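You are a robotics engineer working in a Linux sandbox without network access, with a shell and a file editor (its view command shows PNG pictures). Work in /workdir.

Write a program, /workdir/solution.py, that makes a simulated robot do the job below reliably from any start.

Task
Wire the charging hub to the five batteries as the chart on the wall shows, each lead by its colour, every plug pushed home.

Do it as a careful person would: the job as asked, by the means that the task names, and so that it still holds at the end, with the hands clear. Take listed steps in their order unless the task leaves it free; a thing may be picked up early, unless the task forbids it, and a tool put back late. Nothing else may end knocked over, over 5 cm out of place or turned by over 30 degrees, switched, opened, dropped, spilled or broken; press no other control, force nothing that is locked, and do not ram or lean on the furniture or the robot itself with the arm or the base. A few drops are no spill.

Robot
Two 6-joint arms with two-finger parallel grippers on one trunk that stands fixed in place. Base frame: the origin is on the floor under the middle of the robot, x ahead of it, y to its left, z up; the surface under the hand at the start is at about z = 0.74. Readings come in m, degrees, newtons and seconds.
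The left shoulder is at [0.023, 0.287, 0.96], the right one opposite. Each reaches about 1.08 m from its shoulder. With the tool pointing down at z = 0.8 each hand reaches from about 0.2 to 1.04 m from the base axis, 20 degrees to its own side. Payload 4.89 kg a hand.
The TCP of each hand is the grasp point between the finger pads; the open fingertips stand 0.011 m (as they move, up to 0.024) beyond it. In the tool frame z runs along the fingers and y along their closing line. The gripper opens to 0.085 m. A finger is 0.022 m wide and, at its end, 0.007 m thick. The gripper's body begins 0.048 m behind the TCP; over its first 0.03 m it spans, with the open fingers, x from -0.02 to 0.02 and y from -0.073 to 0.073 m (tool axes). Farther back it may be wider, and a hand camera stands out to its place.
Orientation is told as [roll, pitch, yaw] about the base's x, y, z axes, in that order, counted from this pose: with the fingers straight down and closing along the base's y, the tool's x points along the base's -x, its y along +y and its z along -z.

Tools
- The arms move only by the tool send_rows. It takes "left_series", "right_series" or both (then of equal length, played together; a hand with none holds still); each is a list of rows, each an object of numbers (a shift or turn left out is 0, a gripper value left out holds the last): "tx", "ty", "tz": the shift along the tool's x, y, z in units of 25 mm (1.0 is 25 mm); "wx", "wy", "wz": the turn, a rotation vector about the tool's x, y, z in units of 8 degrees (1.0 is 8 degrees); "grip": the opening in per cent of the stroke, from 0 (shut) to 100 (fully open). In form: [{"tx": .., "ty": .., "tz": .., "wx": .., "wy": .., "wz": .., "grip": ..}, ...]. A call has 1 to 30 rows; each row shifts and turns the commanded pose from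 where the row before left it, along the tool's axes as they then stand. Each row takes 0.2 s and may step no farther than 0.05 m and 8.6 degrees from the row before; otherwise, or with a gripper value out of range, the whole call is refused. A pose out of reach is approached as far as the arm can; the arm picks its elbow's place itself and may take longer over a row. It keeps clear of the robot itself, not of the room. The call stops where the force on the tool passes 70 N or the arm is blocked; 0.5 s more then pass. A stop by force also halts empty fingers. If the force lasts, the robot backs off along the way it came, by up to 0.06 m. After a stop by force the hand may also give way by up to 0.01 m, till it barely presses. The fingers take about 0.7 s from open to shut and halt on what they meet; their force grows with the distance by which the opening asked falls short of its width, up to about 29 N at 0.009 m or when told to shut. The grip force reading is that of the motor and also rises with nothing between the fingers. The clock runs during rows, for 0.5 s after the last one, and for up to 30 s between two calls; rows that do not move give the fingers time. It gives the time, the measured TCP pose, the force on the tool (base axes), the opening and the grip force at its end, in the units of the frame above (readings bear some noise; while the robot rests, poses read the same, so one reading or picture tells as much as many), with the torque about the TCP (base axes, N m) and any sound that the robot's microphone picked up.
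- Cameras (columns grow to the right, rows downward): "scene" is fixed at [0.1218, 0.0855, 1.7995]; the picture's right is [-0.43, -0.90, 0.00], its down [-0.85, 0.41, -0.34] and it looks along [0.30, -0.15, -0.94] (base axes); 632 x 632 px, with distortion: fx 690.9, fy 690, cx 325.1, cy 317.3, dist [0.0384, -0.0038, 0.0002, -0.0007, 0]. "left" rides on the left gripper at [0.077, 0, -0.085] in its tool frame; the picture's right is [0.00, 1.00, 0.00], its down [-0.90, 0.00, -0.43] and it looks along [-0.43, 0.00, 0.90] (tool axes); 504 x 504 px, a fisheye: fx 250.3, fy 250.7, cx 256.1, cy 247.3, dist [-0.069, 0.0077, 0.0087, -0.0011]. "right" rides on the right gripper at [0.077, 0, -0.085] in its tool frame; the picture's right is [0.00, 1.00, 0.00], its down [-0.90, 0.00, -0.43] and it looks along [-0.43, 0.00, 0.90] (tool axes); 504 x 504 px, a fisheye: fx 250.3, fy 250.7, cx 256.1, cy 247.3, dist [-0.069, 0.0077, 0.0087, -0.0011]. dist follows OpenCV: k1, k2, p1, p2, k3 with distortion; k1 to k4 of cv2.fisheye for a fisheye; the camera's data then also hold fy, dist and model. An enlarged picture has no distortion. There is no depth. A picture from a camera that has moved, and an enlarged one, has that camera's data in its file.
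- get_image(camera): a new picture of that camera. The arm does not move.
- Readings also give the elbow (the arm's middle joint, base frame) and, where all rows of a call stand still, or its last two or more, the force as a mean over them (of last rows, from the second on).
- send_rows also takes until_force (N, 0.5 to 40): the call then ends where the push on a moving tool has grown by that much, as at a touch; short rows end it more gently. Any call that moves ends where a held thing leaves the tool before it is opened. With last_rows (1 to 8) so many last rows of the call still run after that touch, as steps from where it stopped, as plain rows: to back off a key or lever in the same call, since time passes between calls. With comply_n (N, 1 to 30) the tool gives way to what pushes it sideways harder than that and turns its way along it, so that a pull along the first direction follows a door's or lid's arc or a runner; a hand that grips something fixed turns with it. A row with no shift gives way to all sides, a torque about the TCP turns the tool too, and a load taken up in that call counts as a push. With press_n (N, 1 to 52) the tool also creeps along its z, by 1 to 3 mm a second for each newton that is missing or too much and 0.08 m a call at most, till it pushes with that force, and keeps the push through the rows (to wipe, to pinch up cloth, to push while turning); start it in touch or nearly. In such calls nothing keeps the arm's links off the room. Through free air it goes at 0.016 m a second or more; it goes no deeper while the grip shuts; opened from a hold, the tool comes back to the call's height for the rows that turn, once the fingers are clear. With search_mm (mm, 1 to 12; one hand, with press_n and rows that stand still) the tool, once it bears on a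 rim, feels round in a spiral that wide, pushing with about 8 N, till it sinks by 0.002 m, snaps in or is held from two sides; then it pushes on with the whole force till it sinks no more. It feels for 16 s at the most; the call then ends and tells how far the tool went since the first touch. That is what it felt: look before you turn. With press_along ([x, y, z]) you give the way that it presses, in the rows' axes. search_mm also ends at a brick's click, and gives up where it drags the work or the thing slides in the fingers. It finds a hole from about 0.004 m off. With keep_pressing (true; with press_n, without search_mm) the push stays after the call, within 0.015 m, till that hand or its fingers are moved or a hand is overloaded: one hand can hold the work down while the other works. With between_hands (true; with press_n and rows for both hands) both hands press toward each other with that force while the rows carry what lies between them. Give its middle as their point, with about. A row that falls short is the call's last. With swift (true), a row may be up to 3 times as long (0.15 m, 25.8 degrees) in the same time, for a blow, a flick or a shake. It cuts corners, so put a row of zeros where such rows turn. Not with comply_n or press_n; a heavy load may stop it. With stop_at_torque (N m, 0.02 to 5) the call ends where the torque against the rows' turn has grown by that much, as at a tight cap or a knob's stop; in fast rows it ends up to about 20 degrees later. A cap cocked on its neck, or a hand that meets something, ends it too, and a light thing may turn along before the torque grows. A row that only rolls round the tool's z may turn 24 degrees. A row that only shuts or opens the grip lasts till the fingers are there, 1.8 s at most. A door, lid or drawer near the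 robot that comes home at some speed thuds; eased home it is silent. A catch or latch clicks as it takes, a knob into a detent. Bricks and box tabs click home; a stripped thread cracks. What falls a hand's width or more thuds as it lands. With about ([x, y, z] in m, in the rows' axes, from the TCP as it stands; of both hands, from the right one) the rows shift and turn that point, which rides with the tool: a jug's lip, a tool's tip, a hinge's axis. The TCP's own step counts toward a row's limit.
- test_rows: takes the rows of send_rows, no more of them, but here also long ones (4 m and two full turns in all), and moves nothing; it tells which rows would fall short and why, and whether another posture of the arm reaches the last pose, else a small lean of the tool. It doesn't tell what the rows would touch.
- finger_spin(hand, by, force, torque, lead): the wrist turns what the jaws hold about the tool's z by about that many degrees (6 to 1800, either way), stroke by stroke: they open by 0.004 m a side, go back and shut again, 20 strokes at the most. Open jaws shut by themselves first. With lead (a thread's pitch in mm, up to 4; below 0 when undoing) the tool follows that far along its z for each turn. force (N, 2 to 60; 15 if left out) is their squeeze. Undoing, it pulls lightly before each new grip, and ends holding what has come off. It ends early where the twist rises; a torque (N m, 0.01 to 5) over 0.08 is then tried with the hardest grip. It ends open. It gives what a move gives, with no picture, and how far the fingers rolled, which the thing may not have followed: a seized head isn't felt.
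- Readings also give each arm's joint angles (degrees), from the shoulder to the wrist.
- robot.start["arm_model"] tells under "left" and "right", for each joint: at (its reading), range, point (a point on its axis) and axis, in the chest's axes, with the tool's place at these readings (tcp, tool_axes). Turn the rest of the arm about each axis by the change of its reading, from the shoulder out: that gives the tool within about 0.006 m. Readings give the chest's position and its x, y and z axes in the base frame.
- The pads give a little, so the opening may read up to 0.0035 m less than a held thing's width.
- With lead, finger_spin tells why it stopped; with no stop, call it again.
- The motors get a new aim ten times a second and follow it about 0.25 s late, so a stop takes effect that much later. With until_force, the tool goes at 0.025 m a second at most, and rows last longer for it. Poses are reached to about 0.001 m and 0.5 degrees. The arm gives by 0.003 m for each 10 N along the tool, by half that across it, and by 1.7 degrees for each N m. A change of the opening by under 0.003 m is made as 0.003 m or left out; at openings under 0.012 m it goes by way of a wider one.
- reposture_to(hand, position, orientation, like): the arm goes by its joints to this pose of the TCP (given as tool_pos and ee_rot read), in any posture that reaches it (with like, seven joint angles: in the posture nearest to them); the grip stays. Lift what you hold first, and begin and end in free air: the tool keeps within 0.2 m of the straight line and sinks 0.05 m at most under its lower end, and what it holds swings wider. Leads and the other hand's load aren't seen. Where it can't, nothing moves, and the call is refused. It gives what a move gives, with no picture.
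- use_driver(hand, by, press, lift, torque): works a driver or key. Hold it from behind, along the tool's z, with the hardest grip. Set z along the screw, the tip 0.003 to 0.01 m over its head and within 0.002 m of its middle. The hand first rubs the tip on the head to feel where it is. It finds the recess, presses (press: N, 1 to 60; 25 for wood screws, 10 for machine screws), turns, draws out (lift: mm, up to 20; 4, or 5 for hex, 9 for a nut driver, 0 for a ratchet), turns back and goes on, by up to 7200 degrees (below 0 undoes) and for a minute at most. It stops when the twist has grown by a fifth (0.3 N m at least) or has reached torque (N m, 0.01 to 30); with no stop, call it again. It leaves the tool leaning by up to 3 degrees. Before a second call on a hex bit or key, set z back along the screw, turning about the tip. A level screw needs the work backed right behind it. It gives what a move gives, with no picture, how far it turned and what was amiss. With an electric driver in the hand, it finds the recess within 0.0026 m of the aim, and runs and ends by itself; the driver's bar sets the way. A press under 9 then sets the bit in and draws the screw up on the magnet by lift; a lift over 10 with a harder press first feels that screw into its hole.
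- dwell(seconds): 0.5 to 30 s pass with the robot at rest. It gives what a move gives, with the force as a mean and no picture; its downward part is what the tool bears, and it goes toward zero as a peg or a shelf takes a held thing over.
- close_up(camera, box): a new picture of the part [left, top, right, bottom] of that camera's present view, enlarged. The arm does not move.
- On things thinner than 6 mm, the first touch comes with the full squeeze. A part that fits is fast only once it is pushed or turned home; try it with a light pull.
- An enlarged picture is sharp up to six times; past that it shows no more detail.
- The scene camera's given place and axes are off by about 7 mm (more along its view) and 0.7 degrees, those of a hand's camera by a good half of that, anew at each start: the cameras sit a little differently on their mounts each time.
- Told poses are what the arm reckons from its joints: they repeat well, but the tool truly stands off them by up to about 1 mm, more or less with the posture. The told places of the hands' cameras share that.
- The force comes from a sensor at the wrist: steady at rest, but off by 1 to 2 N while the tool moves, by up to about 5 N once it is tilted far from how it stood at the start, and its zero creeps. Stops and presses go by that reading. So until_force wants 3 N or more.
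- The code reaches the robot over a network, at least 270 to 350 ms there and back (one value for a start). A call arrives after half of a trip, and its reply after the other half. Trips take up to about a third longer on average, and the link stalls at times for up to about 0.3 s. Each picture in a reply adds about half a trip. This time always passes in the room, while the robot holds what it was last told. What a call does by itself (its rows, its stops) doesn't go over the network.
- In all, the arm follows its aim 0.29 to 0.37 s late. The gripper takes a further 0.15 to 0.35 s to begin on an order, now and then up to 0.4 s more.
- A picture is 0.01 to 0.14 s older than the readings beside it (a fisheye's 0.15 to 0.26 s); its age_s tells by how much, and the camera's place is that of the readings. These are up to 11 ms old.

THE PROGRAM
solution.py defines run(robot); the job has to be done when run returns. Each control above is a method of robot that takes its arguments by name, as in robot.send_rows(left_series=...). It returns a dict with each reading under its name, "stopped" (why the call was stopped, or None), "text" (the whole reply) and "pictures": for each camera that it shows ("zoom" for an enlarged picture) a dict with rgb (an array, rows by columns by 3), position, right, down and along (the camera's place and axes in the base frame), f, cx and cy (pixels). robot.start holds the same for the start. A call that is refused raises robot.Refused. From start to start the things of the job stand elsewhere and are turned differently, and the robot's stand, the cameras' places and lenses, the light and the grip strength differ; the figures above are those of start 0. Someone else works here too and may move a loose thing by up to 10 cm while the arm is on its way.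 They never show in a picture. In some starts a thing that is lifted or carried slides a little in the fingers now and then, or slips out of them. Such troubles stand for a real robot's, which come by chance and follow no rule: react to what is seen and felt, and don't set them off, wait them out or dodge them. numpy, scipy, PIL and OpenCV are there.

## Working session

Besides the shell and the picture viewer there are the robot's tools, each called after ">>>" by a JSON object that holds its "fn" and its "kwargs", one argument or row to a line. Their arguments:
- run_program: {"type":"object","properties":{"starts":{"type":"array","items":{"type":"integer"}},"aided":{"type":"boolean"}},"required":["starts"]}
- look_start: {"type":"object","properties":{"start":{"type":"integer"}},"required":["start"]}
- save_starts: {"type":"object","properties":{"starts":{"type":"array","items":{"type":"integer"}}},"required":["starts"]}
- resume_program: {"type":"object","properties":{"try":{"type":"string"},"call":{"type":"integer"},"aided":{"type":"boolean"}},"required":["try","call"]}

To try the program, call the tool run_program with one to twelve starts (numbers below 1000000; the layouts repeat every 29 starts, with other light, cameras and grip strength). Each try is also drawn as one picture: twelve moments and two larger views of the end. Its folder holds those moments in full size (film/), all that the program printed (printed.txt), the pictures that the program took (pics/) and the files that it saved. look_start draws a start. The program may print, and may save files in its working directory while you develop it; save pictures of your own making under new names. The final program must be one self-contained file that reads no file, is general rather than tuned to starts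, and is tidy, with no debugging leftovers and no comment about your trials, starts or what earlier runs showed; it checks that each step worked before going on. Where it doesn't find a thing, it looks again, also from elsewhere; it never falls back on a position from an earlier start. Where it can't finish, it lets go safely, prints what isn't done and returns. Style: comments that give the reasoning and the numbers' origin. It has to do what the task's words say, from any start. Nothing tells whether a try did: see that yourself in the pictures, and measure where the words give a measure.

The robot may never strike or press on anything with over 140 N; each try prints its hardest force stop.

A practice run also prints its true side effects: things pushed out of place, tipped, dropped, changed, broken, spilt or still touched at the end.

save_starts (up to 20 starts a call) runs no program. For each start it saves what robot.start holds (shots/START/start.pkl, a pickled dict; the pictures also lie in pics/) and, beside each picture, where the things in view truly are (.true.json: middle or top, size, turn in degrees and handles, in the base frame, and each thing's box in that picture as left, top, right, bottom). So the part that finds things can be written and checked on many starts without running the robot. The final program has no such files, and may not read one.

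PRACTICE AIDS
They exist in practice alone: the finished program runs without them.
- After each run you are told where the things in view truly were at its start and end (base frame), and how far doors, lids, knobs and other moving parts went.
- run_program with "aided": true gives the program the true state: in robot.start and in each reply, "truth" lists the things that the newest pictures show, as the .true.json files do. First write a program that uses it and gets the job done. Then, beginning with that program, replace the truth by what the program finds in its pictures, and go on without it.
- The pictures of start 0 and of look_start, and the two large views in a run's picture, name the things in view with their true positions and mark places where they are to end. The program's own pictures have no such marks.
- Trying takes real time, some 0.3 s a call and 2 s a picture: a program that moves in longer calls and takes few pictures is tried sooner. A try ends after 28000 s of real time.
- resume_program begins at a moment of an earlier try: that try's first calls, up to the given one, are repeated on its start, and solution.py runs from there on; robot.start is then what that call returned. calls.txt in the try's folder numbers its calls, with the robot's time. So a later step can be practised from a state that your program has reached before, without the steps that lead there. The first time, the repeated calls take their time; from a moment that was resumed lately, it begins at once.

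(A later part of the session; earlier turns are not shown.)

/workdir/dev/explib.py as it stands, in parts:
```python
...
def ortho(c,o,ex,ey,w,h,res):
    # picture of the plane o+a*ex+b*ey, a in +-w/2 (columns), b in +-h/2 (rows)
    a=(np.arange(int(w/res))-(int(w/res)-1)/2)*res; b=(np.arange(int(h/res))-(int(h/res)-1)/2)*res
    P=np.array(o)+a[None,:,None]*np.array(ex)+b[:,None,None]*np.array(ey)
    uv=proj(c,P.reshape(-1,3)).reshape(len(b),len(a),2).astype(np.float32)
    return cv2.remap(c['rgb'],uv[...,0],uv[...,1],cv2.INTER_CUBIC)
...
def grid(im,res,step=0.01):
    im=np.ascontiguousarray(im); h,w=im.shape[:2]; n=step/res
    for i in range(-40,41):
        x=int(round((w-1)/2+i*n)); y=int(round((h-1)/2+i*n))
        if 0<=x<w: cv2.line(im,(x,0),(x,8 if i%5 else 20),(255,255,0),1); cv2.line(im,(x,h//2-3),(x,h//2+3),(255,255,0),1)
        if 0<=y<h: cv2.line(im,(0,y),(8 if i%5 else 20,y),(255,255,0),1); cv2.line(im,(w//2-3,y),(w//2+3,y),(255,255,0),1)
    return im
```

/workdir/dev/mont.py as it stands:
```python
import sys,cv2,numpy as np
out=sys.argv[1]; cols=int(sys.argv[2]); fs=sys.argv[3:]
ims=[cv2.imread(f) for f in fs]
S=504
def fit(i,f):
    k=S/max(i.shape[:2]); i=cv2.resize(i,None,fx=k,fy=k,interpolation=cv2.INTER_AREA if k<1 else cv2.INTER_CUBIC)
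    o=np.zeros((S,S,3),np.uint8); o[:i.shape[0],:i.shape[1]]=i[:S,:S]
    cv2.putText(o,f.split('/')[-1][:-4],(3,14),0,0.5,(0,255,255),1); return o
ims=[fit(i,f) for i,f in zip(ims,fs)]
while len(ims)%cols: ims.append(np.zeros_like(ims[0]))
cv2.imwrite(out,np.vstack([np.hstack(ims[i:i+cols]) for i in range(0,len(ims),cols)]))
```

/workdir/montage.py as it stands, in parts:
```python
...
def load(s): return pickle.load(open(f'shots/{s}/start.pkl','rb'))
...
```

```bash
cd /workdir; python dev/mont.py v/a.png 3 shots/0/pics/000_left.png shots/0/pics/000_right.png shots/3/pics/000_left.png shots/3/pics/000_right.png shots/7/pics/000_left.png shots/7/pics/000_right.png; cat runs/006_start0/printed.txt | cut -c1-220 | head -80
```

```text
go [0.4  0.4  0.95] real 1.7 t 2.6 [0.3996, 0.4003, 0.9496] [-0.3, -0.1, 0.0] F [-0.9, 0.2, 0.0] M [-0.03, -0.15, 0.01] w 0.0853 0.1 None []
go [ 0.4   -0.235  0.9  ] real 1.8 t 4.6 [0.3999, -0.2346, 0.9001] [0.0, 0.2, 0.0] F [0.3, 0.1, -0.2] M [-0.02, 0.04, 0.0] w 0.0097 0.1 None []
go [ 0.435 -0.235  0.78 ] real 1.4 t 6.3 [0.4349, -0.2349, 0.78] [0.2, 0.0, 0.0] F [-0.1, 0.7, -0.3] M [-0.1, -0.03, 0.02] w 0.0097 0.0 None []
go [ 0.435 -0.235  0.765] real 3.1 t 9.3 [0.4354, -0.2354, 0.7732] [0.2, -0.1, 0.0] F [0.2, 0.8, -0.1] M [-0.11, 0.03, 0.02] w 0.0092 0.0 stopped in row 11 (right hand): the force on the tool changed by as much as was as
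drag t 12.3 [0.416, -0.2355, 0.7731] [-0.2, -0.5, 0.0] F [2.0, 0.4, 4.7] M [-0.04, 0.02, 0.01] w 0.0092 0.3 None []
["right joints allow a turn about the tool's z of: [160.0, -180.0]", 'chest position: [-0.0001, 0.0002, 0.9599]', 'chest axes: [[1.0, 0.0, 0.0], [0.0, 1.0, 0.0], [0.0, 0.0, 1.0]]']
drag t 14.2 [0.3957, -0.2349, 0.7722] [-0.3, -0.3, 0.0] F [0.4, 0.8, -0.1] M [-0.11, 0.06, 0.01] w 0.0092 0.1 None []
["right joints allow a turn about the tool's z of: [160.0, -180.0]", 'chest position: [-0.0001, 0.0002, 0.9599]', 'chest axes: [[1.0, 0.0, 0.0], [0.0, 1.0, 0.0], [0.0, 0.0, 1.0]]']
go [ 0.3957 -0.2349  0.8222] real 1.6 t 16.0 [0.3952, -0.2353, 0.8222] [0.0, 0.2, 0.0] F [0.3, 0.3, -0.7] M [-0.03, 0.06, 0.0] w 0.0092 0.0 None []
go [ 0.4006 -0.4185  0.855 ] real 2.6 t 19.9 [0.4009, -0.4186, 0.854] [0.0, 0.3, -83.8] F [-0.2, 0.5, -0.9] M [-0.08, -0.03, 0.0] w 0.0265 0.1 None []
go [ 0.4006 -0.4185  0.805 ] real 1.7 t 21.2 [0.4, -0.4186, 0.8044] [-0.1, 0.2, -84.3] F [0.0, 0.5, 0.0] M [-0.08, -0.02, 0.01] w 0.0265 0.0 None []
dwell t 22.5 [0.4, -0.4186, 0.8046] [0.0, 0.2, -84.3] F [0.0, 0.4, -0.2] M [-0.06, -0.01, 0.01] w 0.0265 0.1 None []
go [ 0.4006 -0.4185  0.765 ] real 1.1 t 24.1 [0.4012, -0.419, 0.7652] [-0.3, -0.3, -83.8] F [0.3, 0.3, -0.2] M [-0.06, 0.03, 0.0] w 0.0265 0.1 None []
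grip 0 t 25.7 [0.4013, -0.419, 0.7652] [-0.2, -0.3, -83.8] F [0.2, 0.8, -0.1] M [-0.13, 0.01, 0.01] w 0.0132 28.6 None []
go [ 0.4006 -0.4185  0.825 ] real 2.9 t 27.5 [0.3998, -0.4182, 0.8243] [0.4, 0.0, -84.2] F [0.3, 0.7, -0.8] M [-0.1, 0.05, 0.0] w 0.0132 29.3 None []
go [ 0.4155 -0.159   0.8165] real 9.5 t 31.4 [0.4154, -0.1588, 0.8162] [-0.2, 0.1, 0.1] F [0.3, -0.2, -0.1] M [0.01, 0.01, 0.0] w 0.0132 28.7 None []
go [ 0.4575 -0.159   0.7965] real 4.0 t 32.7 [0.4578, -0.1589, 0.7969] [0.2, -0.1, 0.0] F [0.0, 0.7, -0.1] M [-0.12, -0.03, 0.01] w 0.0132 29.0 None []
dwell t 34.1 [0.4576, -0.159, 0.7969] [0.2, -0.1, 0.0] F [0.0, 0.6, -0.1] M [-0.1, -0.02, 0.01] w 0.0132 28.7 None []
go [ 0.4635 -0.157   0.7985] real 2.0 t 36.2 [0.4637, -0.1569, 0.7991] [-0.2, 0.1, 0.0] F [0.6, -0.4, 0.0] M [0.04, 0.07, 0.01] w 0.0132 28.8 None []
dwell t 37.5 [0.4635, -0.1568, 0.7991] [-0.2, 0.1, 0.0] F [0.5, -0.4, 0.2] M [0.05, 0.06, 0.01] w 0.0132 28.8 None []
search t 47.9 [0.4732, -0.159, 0.8003] [-0.7, 7.2, 0.3] F [-2.2, 0.1, 0.2] M [0.07, -0.18, 0.0] w 0.0127 28.4 stopped in row 2 (right hand): it sank and bears again, or is held from two sides; the commanded pose is now t
t: 47.9
left_tool_pos: [0.4, 0.4, 0.9498]
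left_ee_rot: [0.0, 0.0, 0.0]
left_contact_force: [-0.4, 0.3, 0.8]
left_mean force: [-0.05, 0.19, 0.07]
left_moment: [-0.05, -0.06, 0.0]
left_gripper_width: 0.0853
left_grip_force: 0.0
left_joint angles: [-19.8, -19.3, 0.0, 134.9, 115.6, 90.0, -19.8]
left_elbow: [-0.0699, 0.366, 1.3611]
right_tool_pos: [0.4732, -0.159, 0.8003]
right_ee_rot: [-0.7, 7.2, 0.3]
right_contact_force: [-2.2, 0.1, 0.2]
right_mean force: [-10.17, 0.34, 0.65]
right_moment: [0.07, -0.18, 0.0]
right_gripper_width: 0.0127
right_grip_force: 28.4
right_joint angles: [15.8, 20.9, 0.0, 119.9, 133.8, 88.8, 15.3]
right_elbow: [0.204, -0.3719, 1.357]
right joints allow a turn about the tool's z of: [160.0, -190.0]
the right tool went since the first touch: [0.0068, -0.0011, 0.0023]
chest position: [-0.0001, 0.0002, 0.9599]
chest axes: [[1.0, 0.0, 0.0001], [0.0, 1.0, 0.0], [-0.0001, 0.0, 1.0]]
stopped in row 2 (right hand): it sank and bears again, or is held from two sides; the commanded pose is now the measured one 15.221779346466064
dwell t 49.6 [0.4732, -0.1589, 0.8003] [-0.7, 7.2, 0.3] F [-1.0, 0.0, -0.7] M [0.01, -0.16, -0.01] w 0.0127 28.9 None []
grip 22 t 51.2 [0.4732, -0.1589, 0.8004] [-0.8, 7.2, 0.3] F [-0.6, -0.3, 0.1] M [0.04, -0.1, -0.01] w 0.0189 0.0 None []
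go [ 0.4732 -0.1589  0.8404] real 0.9 t 52.5 [0.4735, -0.1583, 0.8401] [-0.2, 0.0, -0.2] F [0.2, 0.0, -0.7] M [-0.02, 0.03, 0.0] w 0.0189 0.1 None []
go [ 0.4  -0.4   0.95] real 1.5 t 55.4 [0.4012, -0.4008, 0.9495] [0.4, -0.1, 0.4] F [-0.2, 0.4, 0.0] M [-0.05, -0.02, 0.0] w 0.0189 0.1 None []
go [0.35 0.15 0.95] real 2.0 t 57.7 [0.3495, 0.1496, 0.9498] [0.2, -0.1, 0.0] F [-0.1, 0.0, 0.3] M [-0.01, -0.01, 0.0] w 0.0853 0.1 None []
{'name': 'green wide plug', 'centre': [0.344, 0.148, 0.744], 'size': [0.017, 0.009, 0.049], 'yaw': 40.0, 'tilt': 90, 'foot_top_z': [0.74, 0.749]}
go [0.3462 0.1453 0.805 ] real 2.6 t 62.7 [0.3461, 0.1449, 0.806] [0.0, 0.3, 129.9] F [-0.4, 0.0, 0.7] M [0.0, -0.05, 0.0] w 0.0308 0.1 None []
go [0.3462 0.1453 0.765 ] real 1.7 t 64.1 [0.3454, 0.1451, 0.7649] [0.3, -0.2, 130.3] F [0.3, -1.0, 0.6] M [0.14, 0.03, 0.01] w 0.0308 0.1 None []
grip 0 t 65.8 [0.3455, 0.1451, 0.7652] [0.2, -0.2, 130.3] F [-0.1, -0.7, 0.8] M [0.12, 0.0, 0.0] w 0.0167 28.8 None []
go [0.3462 0.1453 0.825 ] real 2.1 t 67.3 [0.3472, 0.1458, 0.8251] [0.2, -0.1, 129.8] F [-0.1, -0.1, 0.0] M [0.02, -0.03, 0.01] w 0.0167 28.3 None []
go [0.4337 0.057  0.8177] real 11.9 t 71.9 [0.433, 0.0569, 0.8176] [-0.1, -0.4, 0.0] F [-0.9, -0.3, -0.2] M [0.04, -0.14, -0.01] w 0.0173 29.0 None []
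go [0.4607 0.055  0.7957] real 2.7 t 73.1 [0.461, 0.0553, 0.7957] [0.0, 0.0, 0.0] F [-0.5, 0.1, -0.2] M [-0.03, -0.06, 0.01] w 0.0173 28.6 None []
dwell t 74.4 [0.4609, 0.0551, 0.7959] [0.1, 0.2, 0.0] F [-0.6, 0.2, -0.2] M [-0.05, -0.09, 0.01] w 0.0173 28.7 None []
search t 81.0 [0.4758, 0.0569, 0.7975] [0.3, 4.6, 0.2] F [-2.2, -0.6, 0.7] M [0.02, -0.03, -0.01] w 0.0167 28.7 stopped in row 2 (left hand): it sank and bears again, or is held from two sides; the commanded pose is now 
t: 81.0
left_tool_pos: [0.4758, 0.0569, 0.7975]
left_ee_rot: [0.3, 4.6, 0.2]
left_contact_force: [-2.2, -0.6, 0.7]
left_mean force: [-9.0, -0.06, 1.36]
left_moment: [0.02, -0.03, -0.01]
left_gripper_width: 0.0167
left_grip_force: 28.7
left_joint angles: [26.3, 26.8, 0.0, 111.6, 134.2, 88.3, 26.4]
left_elbow: [0.229, 0.3289, 1.3391]
right_tool_pos: [0.401, -0.4009, 0.9493]
right_ee_rot: [0.1, 0.1, 0.4]
right_contact_force: [-0.4, 0.1, -0.7]
right_mean force: [-0.25, 0.39, -0.55]
right_moment: [-0.03, -0.07, 0.01]
right_gripper_width: 0.0189
right_grip_force: 0.2
right_joint angles: [-20.0, -19.0, 0.0, 134.8, 115.6, 89.9, -20.4]
right_elbow: [-0.068, -0.366, 1.362]
left joints allow a turn about the tool's z of: [200.0, -140.0]
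the left tool went since the first touch: [0.0106, 0.002, 0.0016]
```

View /workdir/v/a.png

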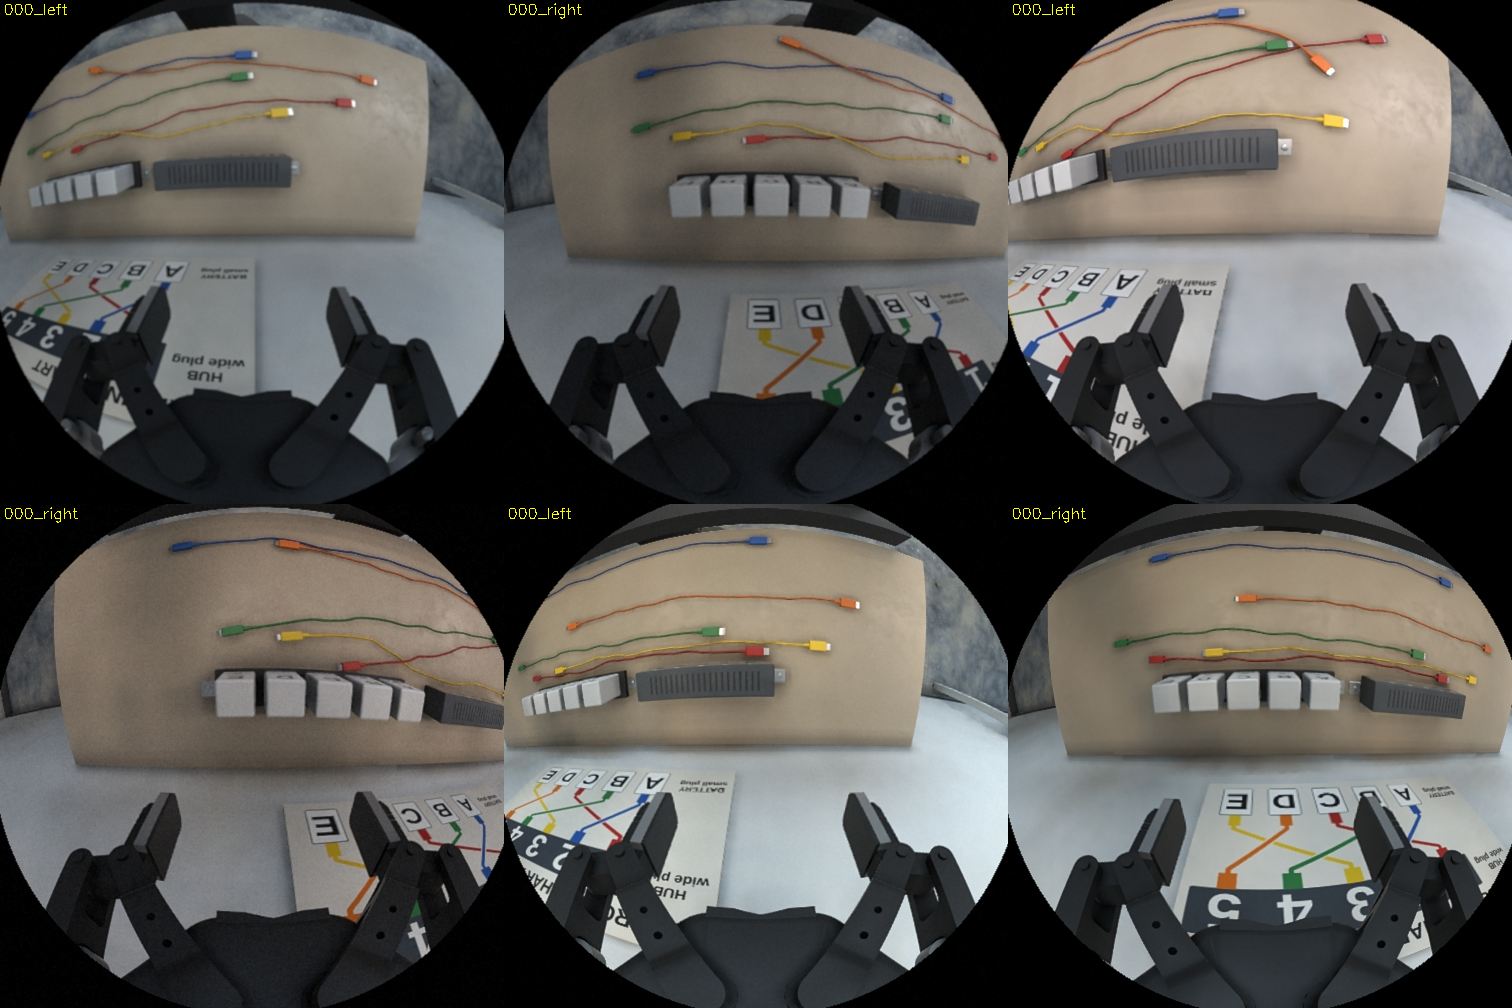

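```bash
cd /workdir; R=runs/006_start0; python dev/mont.py v/b.png 3 $R/pre.png $R/gripped.png $R/lifted.png $R/standoff.png $R/home.png $R/after.png $R/over.png $R/home2.png $R/over2.png
```

```text
(no output)
```

View /workdir/v/b.png

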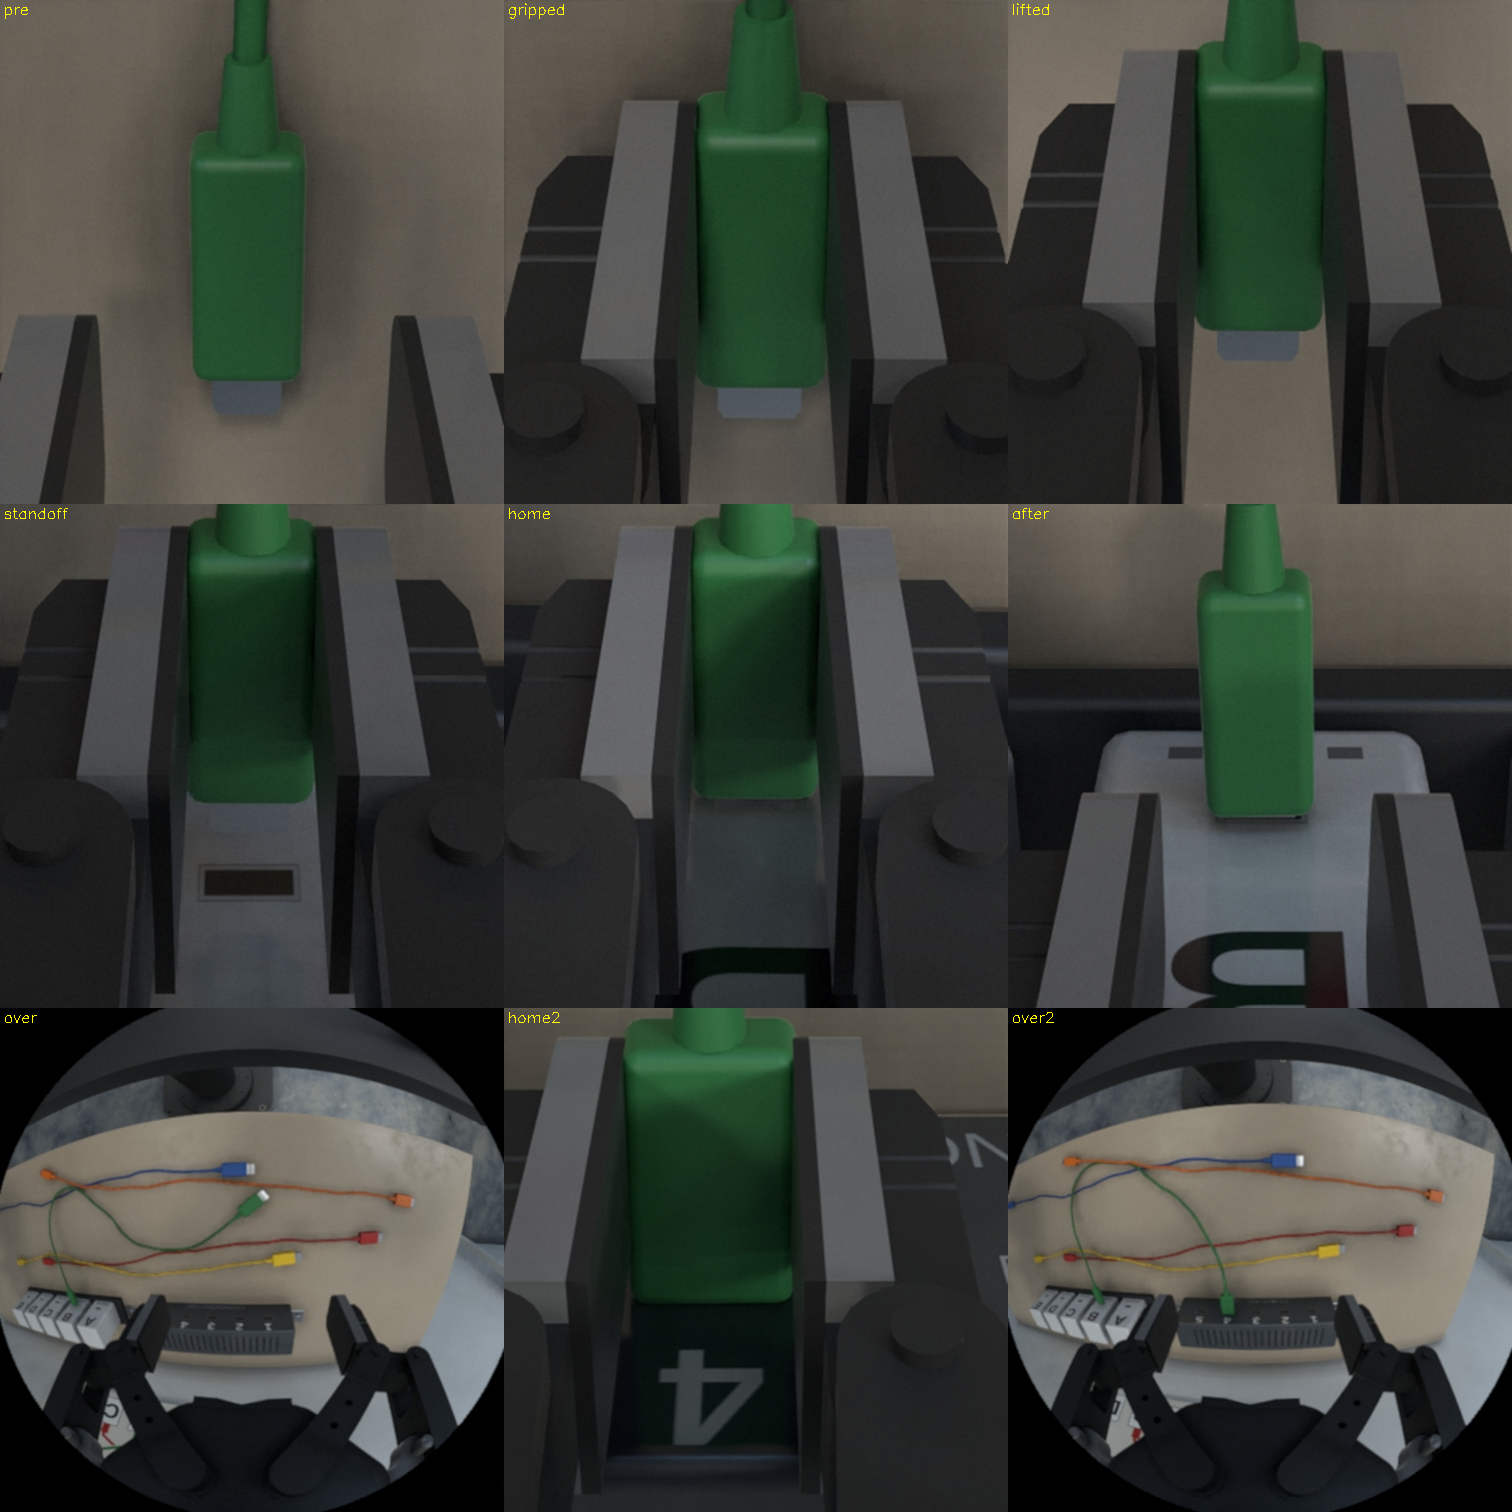

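```bash
cd /workdir; cat dev/e2.py | head -50; cat > /tmp/col.py <<'E'
import sys,json; sys.path.insert(0,'/workdir/dev')
from explib import *
import matplotlib; matplotlib.use('Agg')
E
python -c "import matplotlib; print(matplotlib.__version__)"
cat > /tmp/col.py <<'E'
import sys,json; sys.path.insert(0,'/workdir/dev')
from explib import *
st=pickle.load(open('/workdir/dev/stations.pkl','rb'))
def lc(a):
    l=np.log(a.astype(np.float32)+8); return np.stack([l[...,0]-l[...,1],l[...,2]-l[...,1]],-1)
out={}
for s in range(29):
    S=pickle.load(open(f'/workdir/shots/{s}/start.pkl','rb'))['pictures']
    X,Y=st[s]
    for h in('left','right'):
        c=S[h]; yc=Y if h=='left' else Y-0.31
        b=ortho(c,[X-0.12,yc,0.74],[0,-1,0],[-1,0,0],0.4,0.2,0.002); bench=np.median(lc(b).reshape(-1,2),0); brgb=np.median(b.reshape(-1,3),0)
        w=ortho(c,[X+0.021,Y-0.31+0.112*(h=='left'),0.824],[0,-1,0],[-1,0,0],0.016,0.016,0.002); wh=np.median(lc(w).reshape(-1,2),0)
        out.setdefault('bench',[]).append(np.r_[bench,brgb.mean()]); out.setdefault('white',[]).append(np.r_[wh-bench,w.mean()])
        for t in json.load(open(f'/workdir/shots/{s}/pics/000_{h}.true.json'))['things']:
            if ('wide' if h=='left' else 'small') in t['name']:
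                p=ortho(c,np.array(t['centre'])+[0,0,0.004],[0,-1,0],[-1,0,0],0.03,0.025,0.001)
                d=lc(p).reshape(-1,2)-bench; m=np.linalg.norm(d,axis=1); k=m>np.percentile(m,75)
                out.setdefault(t['name'].split()[0],[]).append(np.r_[np.median(d[k],0),p.reshape(-1,3)[k].mean()])
for k,v in out.items():
    v=np.array(v); a=np.degrees(np.arctan2(v[:,1],v[:,0])); m=np.linalg.norm(v[:,:2],axis=1)
    print(k,len(v),'med',np.median(v,0),'min',v.min(0),'max',v.max(0),'ang',np.percentile(a,[0,5,50,95,100]).round(),'mag',np.percentile(m,[0,5,50,95,100]).round(2))
E
python /tmp/col.py
```

```text
def zoomat(x,h,P,half,name):
    p,R=x.pose(h); c=dict(x.r.start['pictures'][h])
    c['position']=p+R@[0.077,0,-0.085]; c['right']=R@[0,1,0]; c['down']=R@[-0.9028,0,-0.43]; c['along']=R@[-0.43,0,0.9028]
    u=proj(c,P)[0]; u=np.clip(u,half,504-half)
    return x.zoom(h,[u[0]-half,u[1]-half,u[0]+half,u[1]+half],name)
def dw(x,h,t=0.5):
    x.last=x.r.dwell(seconds=t); x.show(h,'dwell')
def run(robot):
    x=X(robot)
    h='left'
    x.go(h,[0.40,0.30,0.90],rpy(0,0,0)); dw(x,h); dw(x,h,1)
    z=dict(tx=0.)
    for i in range(2):
        x.last=robot.send_rows(left_series=[z,z]); x.show(h,'zero')
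    for d in (0.0003,0.0003,0.001,-0.001,-0.0005):
        x.last=robot.send_rows(left_series=[dict(tz=d/0.025)]); x.show(h,f'tz {d}'); dw(x,h)
    # fingers against the bare table
    x.go(h,[0.40,0.48,0.83],rpy(0,0,0)); dw(x,h)
    for g in (100,60,35,20,0):
        x.last=robot.send_rows(left_series=[dict(grip=g)]); x.show(h,f'grip {g}'); dw(x,h,1)
        p,R=x.pose(h)
        if g>=60:
            w=x.last['left_gripper_width']/2
            zoomat(x,h,p+R@[0,w,0.005],42,f'f{g}a'); zoomat(x,h,p+R@[0,-w,0.005],42,f'f{g}b')
        else: zoomat(x,h,p+R@[0,0,0.01],50,f'f{g}')
        if g in(100,35,20,0):
            x.go(h,[0.40,0.48,0.772 if g<100 else 0.76],rpy(0,0,0))
            x.go(h,[0.40,0.48,0.745],rpy(0,0,0),step=0.002,until_force=4); dw(x,h)
            x.go(h,[0.40,0.48,0.83],rpy(0,0,0))
    x.last=robot.send_rows(left_series=[dict(grip=100)])
    for h,P in (('left',np.array([0.4947,0.091,0.774])),('right',np.array([0.495,-0.216,0.772]))):
        if h=='right': x.go('left',[0.35,0.40,0.95],rpy(0,0,0))
        for i,(d,o) in enumerate([((-0.06,0,0.05),(0,0,0)),((-0.06,0.05,0.05),(0,0,0)),((-0.06,-0.05,0.05),(0,0,0)),((-0.12,0,0.03),(0,0,0)),((-0.06,0,0.10),(0,0,0)),
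                ((-0.07,0,0.04),(0,-25,0)),((-0.07,-0.04,0.07),(0,0,40)),((-0.07,0.04,0.07),(0,0,-40)),((-0.07,0.0,0.07),(20,0,0)),((-0.07,0.0,0.07),(-20,0,0))]):
            x.go(h,P+d,rpy(*o)); dw(x,h)
            zoomat(x,h,P,90,f'{h}{i}')
            if i==0: zoomat(x,h,P,42,f'{h}{i}z'); x.img(h,f'{h}{i}f')
bench 58 med [  0.0875  -0.128  115.1667] min [ 0.     -0.2157 80.    ] max [  0.151    0.0163 163.6667] ang [-90. -74. -55. -45.  12.] mag [0.01 0.1  0.16 0.21 0.24]
white 58 med [ -0.096    0.1295 144.6979] min [-0.1347  0.0961 59.9167] max [ -0.0705   0.1723 209.3958] ang [124. 124. 127. 129. 131.] mag [0.12 0.13 0.16 0.19 0.22]
red 58 med [ 0.7441  0.0762 75.656 ] min [ 0.5673  0.0296 52.6292] max [  0.9178   0.1114 114.4635] ang [ 2.  3.  6.  9. 10.] mag [0.58 0.65 0.75 0.85 0.92]
blue 58 med [-0.4395  0.6101 72.906 ] min [-0.5653  0.4938 40.8865] max [ -0.2832   0.6588 111.7784] ang [120. 122. 126. 129. 131.] mag [0.57 0.65 0.76 0.83 0.86]
yellow 58 med [  0.088   -0.8791 116.9087] min [ 0.0557 -1.063  71.2465] max [  0.1162  -0.7092 184.7415] ang [-86. -85. -84. -83. -81.] mag [0.72 0.73 0.88 1.02 1.07]
green 58 med [-0.5523 -0.2797 68.9122] min [-0.7135 -0.3679 41.4645] max [-0.463  -0.2338 98.8829] ang [-157. -156. -154. -151. -151.] mag [0.52 0.56 0.62 0.76 0.79]
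orange 58 med [ 0.4882 -0.4217 93.4791] min [ 0.     -0.557   4.3138] max [  0.5399  -0.0476 131.4592] ang [-90. -46. -41. -35. -30.] mag [0.05 0.55 0.65 0.75 0.78]Traceback (most recent call last):
  File "<string>", line 1, in <module>
    import matplotlib; print(matplotlib.__version__)
    ^^^^^^^^^^^^^^^^^
ModuleNotFoundError: No module named 'matplotlib'
```

```bash
cd /workdir; cat > /tmp/ch.py <<'E'
import sys,json; sys.path.insert(0,'/workdir/dev')
from explib import *
st=pickle.load(open('/workdir/dev/stations.pkl','rb'))
ims=[]
for s in (0,3,7,12,20,25):
    S=pickle.load(open(f'/workdir/shots/{s}/start.pkl','rb'))
    X,Y=st[s]; print(s,X,Y,S['pictures']['scene']['position'],S['left_tool_pos'],S['right_tool_pos'],S['left_ee_rot'])
    ims.append(grid(ortho(S['pictures']['scene'],[X+0.16,Y-0.155,1.0],[0,-1,0],[0,0,-1],0.8,0.6,0.0016),0.0016,0.02))
cv2.imwrite('/workdir/v/a.png',np.vstack([np.hstack(ims[:3]),np.hstack(ims[3:])])[...,::-1])
for h in('left','right'):
    for j in S['arm_model'][h]['joints'] if 'joints' in S['arm_model'][h] else [S['arm_model'][h]]: print(h,j)
print({k:(v if k!='rgb' else v.shape) for k,v in S['pictures']['left'].items()})
for s in range(29):
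    S=pickle.load(open(f'/workdir/shots/{s}/start.pkl','rb')); X,Y=st[s]
    print(s,round(X,3),round(Y,3),np.array(S['left_tool_pos'])-[X,Y,0],np.array(S['right_tool_pos'])-[X,Y-0.31,0],S['chest position'])
E
python /tmp/ch.py
```

```text
0 0.4905 0.092 [0.1218 0.0855 1.7995] [0.5417, 0.1464, 1.0943] [0.5108, -0.2303, 1.0405] [0.0, 0.0, 0.0]
3 0.4395 0.102 [ 0.0503 -0.1801  1.7765] [0.5269, 0.19, 1.0057] [0.4744, -0.2981, 1.0107] [-0.1, 0.0, 0.1]
7 0.4385 0.196 [ 0.0598 -0.0543  1.8011] [0.4824, 0.2855, 1.0853] [0.4666, -0.0841, 1.0737] [0.0, 0.0, 0.0]
12 0.4895 0.2 [0.0938 0.9001 1.0729] [0.5518, 0.3002, 1.0072] [0.5344, -0.1692, 1.0585] [0.0, -0.1, 0.1]
20 0.4915 0.147 [0.1579 0.8444 1.1208] [0.5255, 0.1941, 1.0061] [0.5664, -0.2824, 1.0162] [0.0, 0.0, -0.1]
25 0.4355 0.043 [-0.0127  0.5933  1.395 ] [0.4706, 0.0598, 1.0302] [0.4533, -0.3299, 1.0058] [0.0, -0.1, 0.0]
left {'at': [27.06, 7.12, 0.0, 99.12, 106.35, 90.01, 27.08], 'range': [[-170.0, 170.0], [-95.0, 112.0], [0.0, 0.0], [2.0, 164.0], [-66.0, 273.0], [-170.0, 170.0], [-175.0, 175.0]], 'point': [[0.06, 0.42, 0.0], [-0.0028, 0.2971, 0.0], [-0.0028, 0.2971, 0.0], [0.1037, 0.3898, 0.4217], [0.4389, 0.2186, 0.3121], [0.3811, 0.1055, 0.3121], [0.4703, 0.0599, 0.2123]], 'axis': [[0.0, 0.0, -1.0], [0.455, 0.8905, 0.0], [0.0, 0.0, 0.0], [0.455, 0.8905, 0.0], [-0.455, -0.8905, 0.0], [0.8905, -0.455, 0.0019], [-0.0018, 0.0007, 1.0]], 'slides': [False, False, False, False, False, False, False], 'tcp': [0.4706, 0.0598, 0.0702], 'tool_axes': [[-1.0, -0.0002, -0.0018], [-0.0002, 1.0, -0.0007], [0.0018, -0.0007, -1.0]]}
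right {'at': [-6.52, -12.28, 0.0, 121.23, 108.99, 89.99, -6.52], 'range': [[-170.0, 170.0], [-95.0, 112.0], [0.0, 0.0], [2.0, 164.0], [-66.0, 273.0], [-170.0, 170.0], [-175.0, 175.0]], 'point': [[0.06, -0.42, 0.0], [0.0757, -0.2829, 0.0], [0.0757, -0.2829, 0.0], [-0.029, -0.4028, 0.4153], [0.3393, -0.4449, 0.288], [0.3538, -0.3187, 0.288], [0.4532, -0.33, 0.1881]], 'axis': [[0.0, 0.0, 1.0], [0.1135, 0.9935, 0.0], [0.0, 0.0, 0.0], [0.1135, 0.9935, 0.0], [-0.1135, -0.9935, 0.0], [-0.9935, 0.1135, -0.0007], [0.0007, 0.0, -1.0]], 'slides': [False, False, False, False, False, False, False], 'tcp': [0.4533, -0.33, 0.046], 'tool_axes': [[-1.0, 0.0, -0.0007], [0.0, 1.0, 0.0], [0.0007, 0.0, -1.0]]}
{'position': array([0.3943, 0.0601, 1.1154]), 'right': array([-0.0002,  1.    , -0.0009]), 'down': array([0.9022, 0.0006, 0.4314]), 'along': array([ 0.4314, -0.0007, -0.9022]), 'f': 250.3, 'cx': 256.1, 'cy': 247.3, 'fy': 250.7, 'dist': array([-0.069 ,  0.0077,  0.0087, -0.0011]), 'model': 'fisheye', 'age_s': 0.24, 'rgb': (504, 504, 3)}
0 0.49 0.092 [0.0512 0.0544 1.0943] [ 0.0203 -0.0123  1.0405] [-0.0001, 0.0002, 0.9599]
1 0.59 0.051 [-0.008   0.1181  1.04  ] [ 0.0208 -0.106   1.0329] [0.0001, -0.0001, 0.9599]
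2 0.494 0.146 [0.0896 0.1478 1.0968] [ 0.0357 -0.0193  1.0771] [0.0001, -0.0001, 0.9601]
3 0.44 0.102 [0.0874 0.088  1.0057] [ 0.0349 -0.0901  1.0107] [0.0001, 0.0002, 0.9599]
4 0.59 0.097 [-0.0531  0.062   1.0387] [ 0.084  -0.2163  1.0536] [-0.0001, 0.0, 0.9599]
5 0.542 0.016 [0.0067 0.0949 1.0962] [ 0.0344 -0.1588  1.0265] [-0.0, -0.0001, 0.9601]
6 0.54 -0.003 [-0.066 -0.003  1.11 ] [ 0.0281 -0.2046  1.0697] [-0.0, 0.0001, 0.9601]
7 0.438 0.196 [0.0439 0.0895 1.0853] [0.0281 0.0299 1.0737] [0.0, 0.0, 0.96]
8 0.44 0.192 [0.0561 0.0681 1.0274] [ 0.0163 -0.008   1.0021] [-0.0, 0.0002, 0.96]
9 0.442 0.192 [0.05   0.0751 1.0929] [ 0.1009 -0.0188  1.1057] [0.0001, 0.0001, 0.9599]
10 0.434 -0.004 [0.0397 0.0188 1.1115] [-0.0273 -0.0724  1.051 ] [-0.0, -0.0, 0.9598]
11 0.439 0.043 [ 0.0359 -0.0235  1.1116] [ 0.0268 -0.0454  1.048 ] [0.0001, 0.0001, 0.9601]
12 0.49 0.2 [0.0623 0.1002 1.0072] [ 0.0449 -0.0592  1.0585] [-0.0001, 0.0001, 0.9599]
13 0.484 -0.031 [0.0769 0.0179 1.0521] [-0.0207 -0.131   1.0867] [-0.0, 0.0, 0.96]
14 0.486 0.093 [0.0396 0.1035 1.0821] [ 0.1059 -0.1171  1.0052] [0.0003, -0.0, 0.9599]
15 0.488 0.191 [0.0094 0.0682 1.0798] [ 0.0512 -0.0352  1.0386] [0.0001, -0.0001, 0.9599]
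16 0.538 0.096 [0.01   0.0247 1.0258] [-0.0234 -0.0093  1.0684] [-0.0, 0.0002, 0.9598]
17 0.438 0.2 [0.0277 0.1122 1.0292] [0.0236 0.0026 1.0111] [-0.0001, -0.0002, 0.96]
18 0.442 0.201 [-0.0007  0.1453  1.0358] [ 0.0937 -0.0583  1.0648] [0.0001, -0.0001, 0.9599]
19 0.546 0.096 [-0.0122  0.0754  1.0185] [ 0.0955 -0.0897  1.0802] [0.0001, -0.0001, 0.9599]
20 0.492 0.147 [0.034  0.0471 1.0061] [ 0.0749 -0.1194  1.0162] [0.0, -0.0001, 0.9602]
21 0.438 0.091 [0.0256 0.0076 1.0987] [ 0.0263 -0.0938  1.0303] [-0.0002, -0.0001, 0.96]
22 0.442 0.047 [0.0212 0.0576 1.0355] [ 0.0813 -0.2411  1.0641] [-0.0002, 0.0, 0.9601]
23 0.438 0.042 [0.0294 0.0415 1.0128] [-0.0047 -0.0881  1.0551] [-0.0001, 0.0002, 0.96]
24 0.536 0.151 [0.0588 0.1568 1.0707] [-0.0128 -0.0433  1.0561] [0.0, -0.0, 0.9601]
25 0.436 0.043 [0.0351 0.0168 1.0302] [ 0.0178 -0.0629  1.0058] [-0.0001, 0.0001, 0.9602]
26 0.49 0.046 [0.0528 0.0966 1.072 ] [ 0.0463 -0.1834  1.0708] [-0.0, 0.0001, 0.96]
27 0.44 0.043 [0.0306 0.0197 1.0379] [ 0.0056 -0.0739  1.021 ] [-0.0002, -0.0002, 0.96]
28 0.486 -0.007 [-0.0113  0.0162  1.1075] [-0.0147 -0.0904  1.0732] [-0.0002, -0.0, 0.9598]
```

View /workdir/v/a.png

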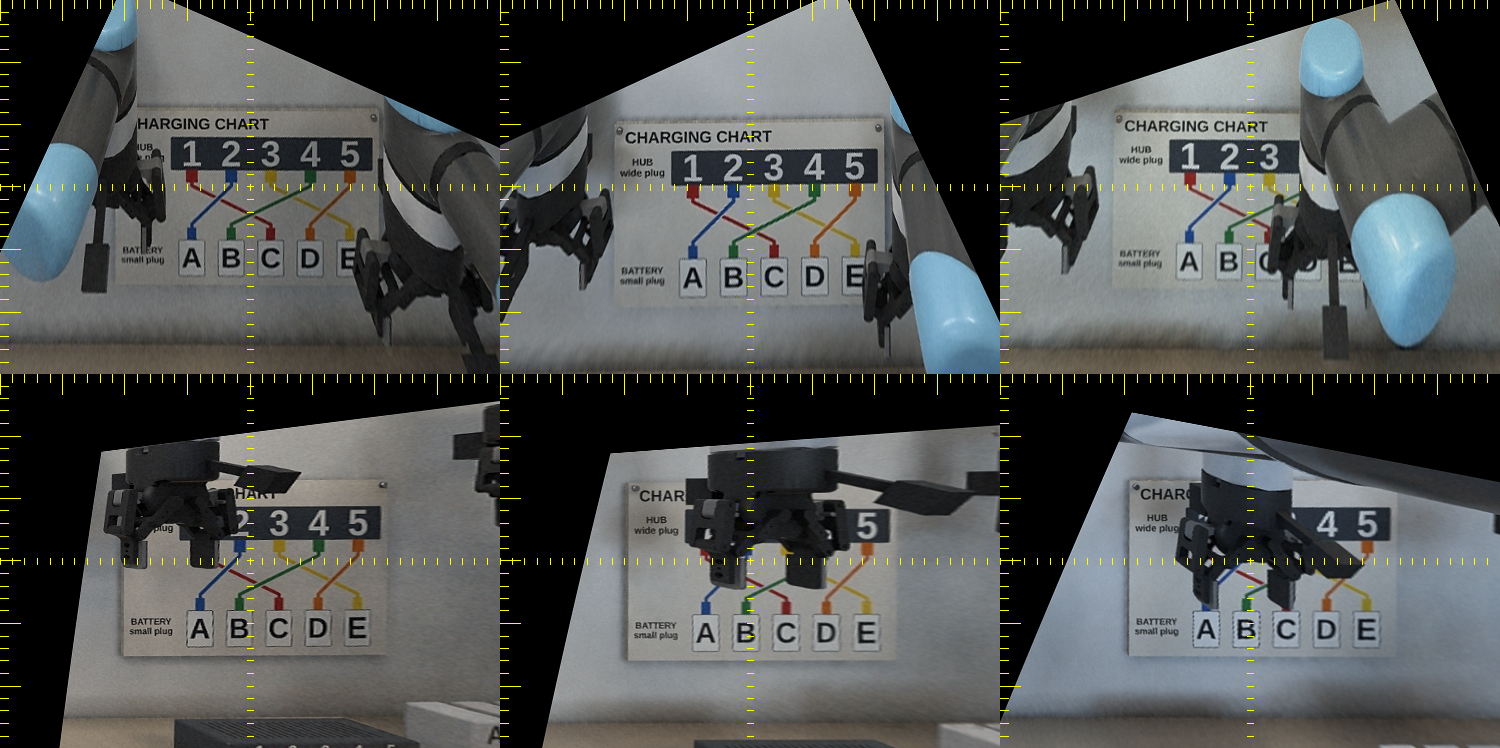

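```bash
cd /workdir; cat > /tmp/lay.py <<'E'
import sys,json; sys.path.insert(0,'/workdir/dev')
from explib import *
st=pickle.load(open('/workdir/dev/stations.pkl','rb'))
ims=[]
for s in range(29):
    S=pickle.load(open(f'/workdir/shots/{s}/start.pkl','rb'))['pictures']
    X,Y=st[s]; res=0.0022
    a=ortho(S['left'],[X-0.11,Y-0.155,0.744],[0,-1,0],[-1,0,0],1.1,0.36,res); b=ortho(S['right'],[X-0.11,Y-0.155,0.744],[0,-1,0],[-1,0,0],1.1,0.36,res)
    a[:,250:]=b[:,250:]; a=np.clip(a*(150/np.median(a)),0,255).astype(np.uint8).copy()
    cv2.putText(a,f'{s} x{X:.2f} y{Y-0.155:.2f}',(3,14),0,0.5,(255,0,0),1); cv2.line(a,(0,int(81.5-0.04/res)),(500,int(81.5-0.04/res)),(255,255,255),1)
    ims.append(a)
ims.append(ims[0]*0)
cv2.imwrite('/workdir/v/a.png',np.vstack([np.hstack(ims[i:i+3]) for i in range(0,30,3)])[...,::-1])
E
python /tmp/lay.py
```

```text
(no output)
```

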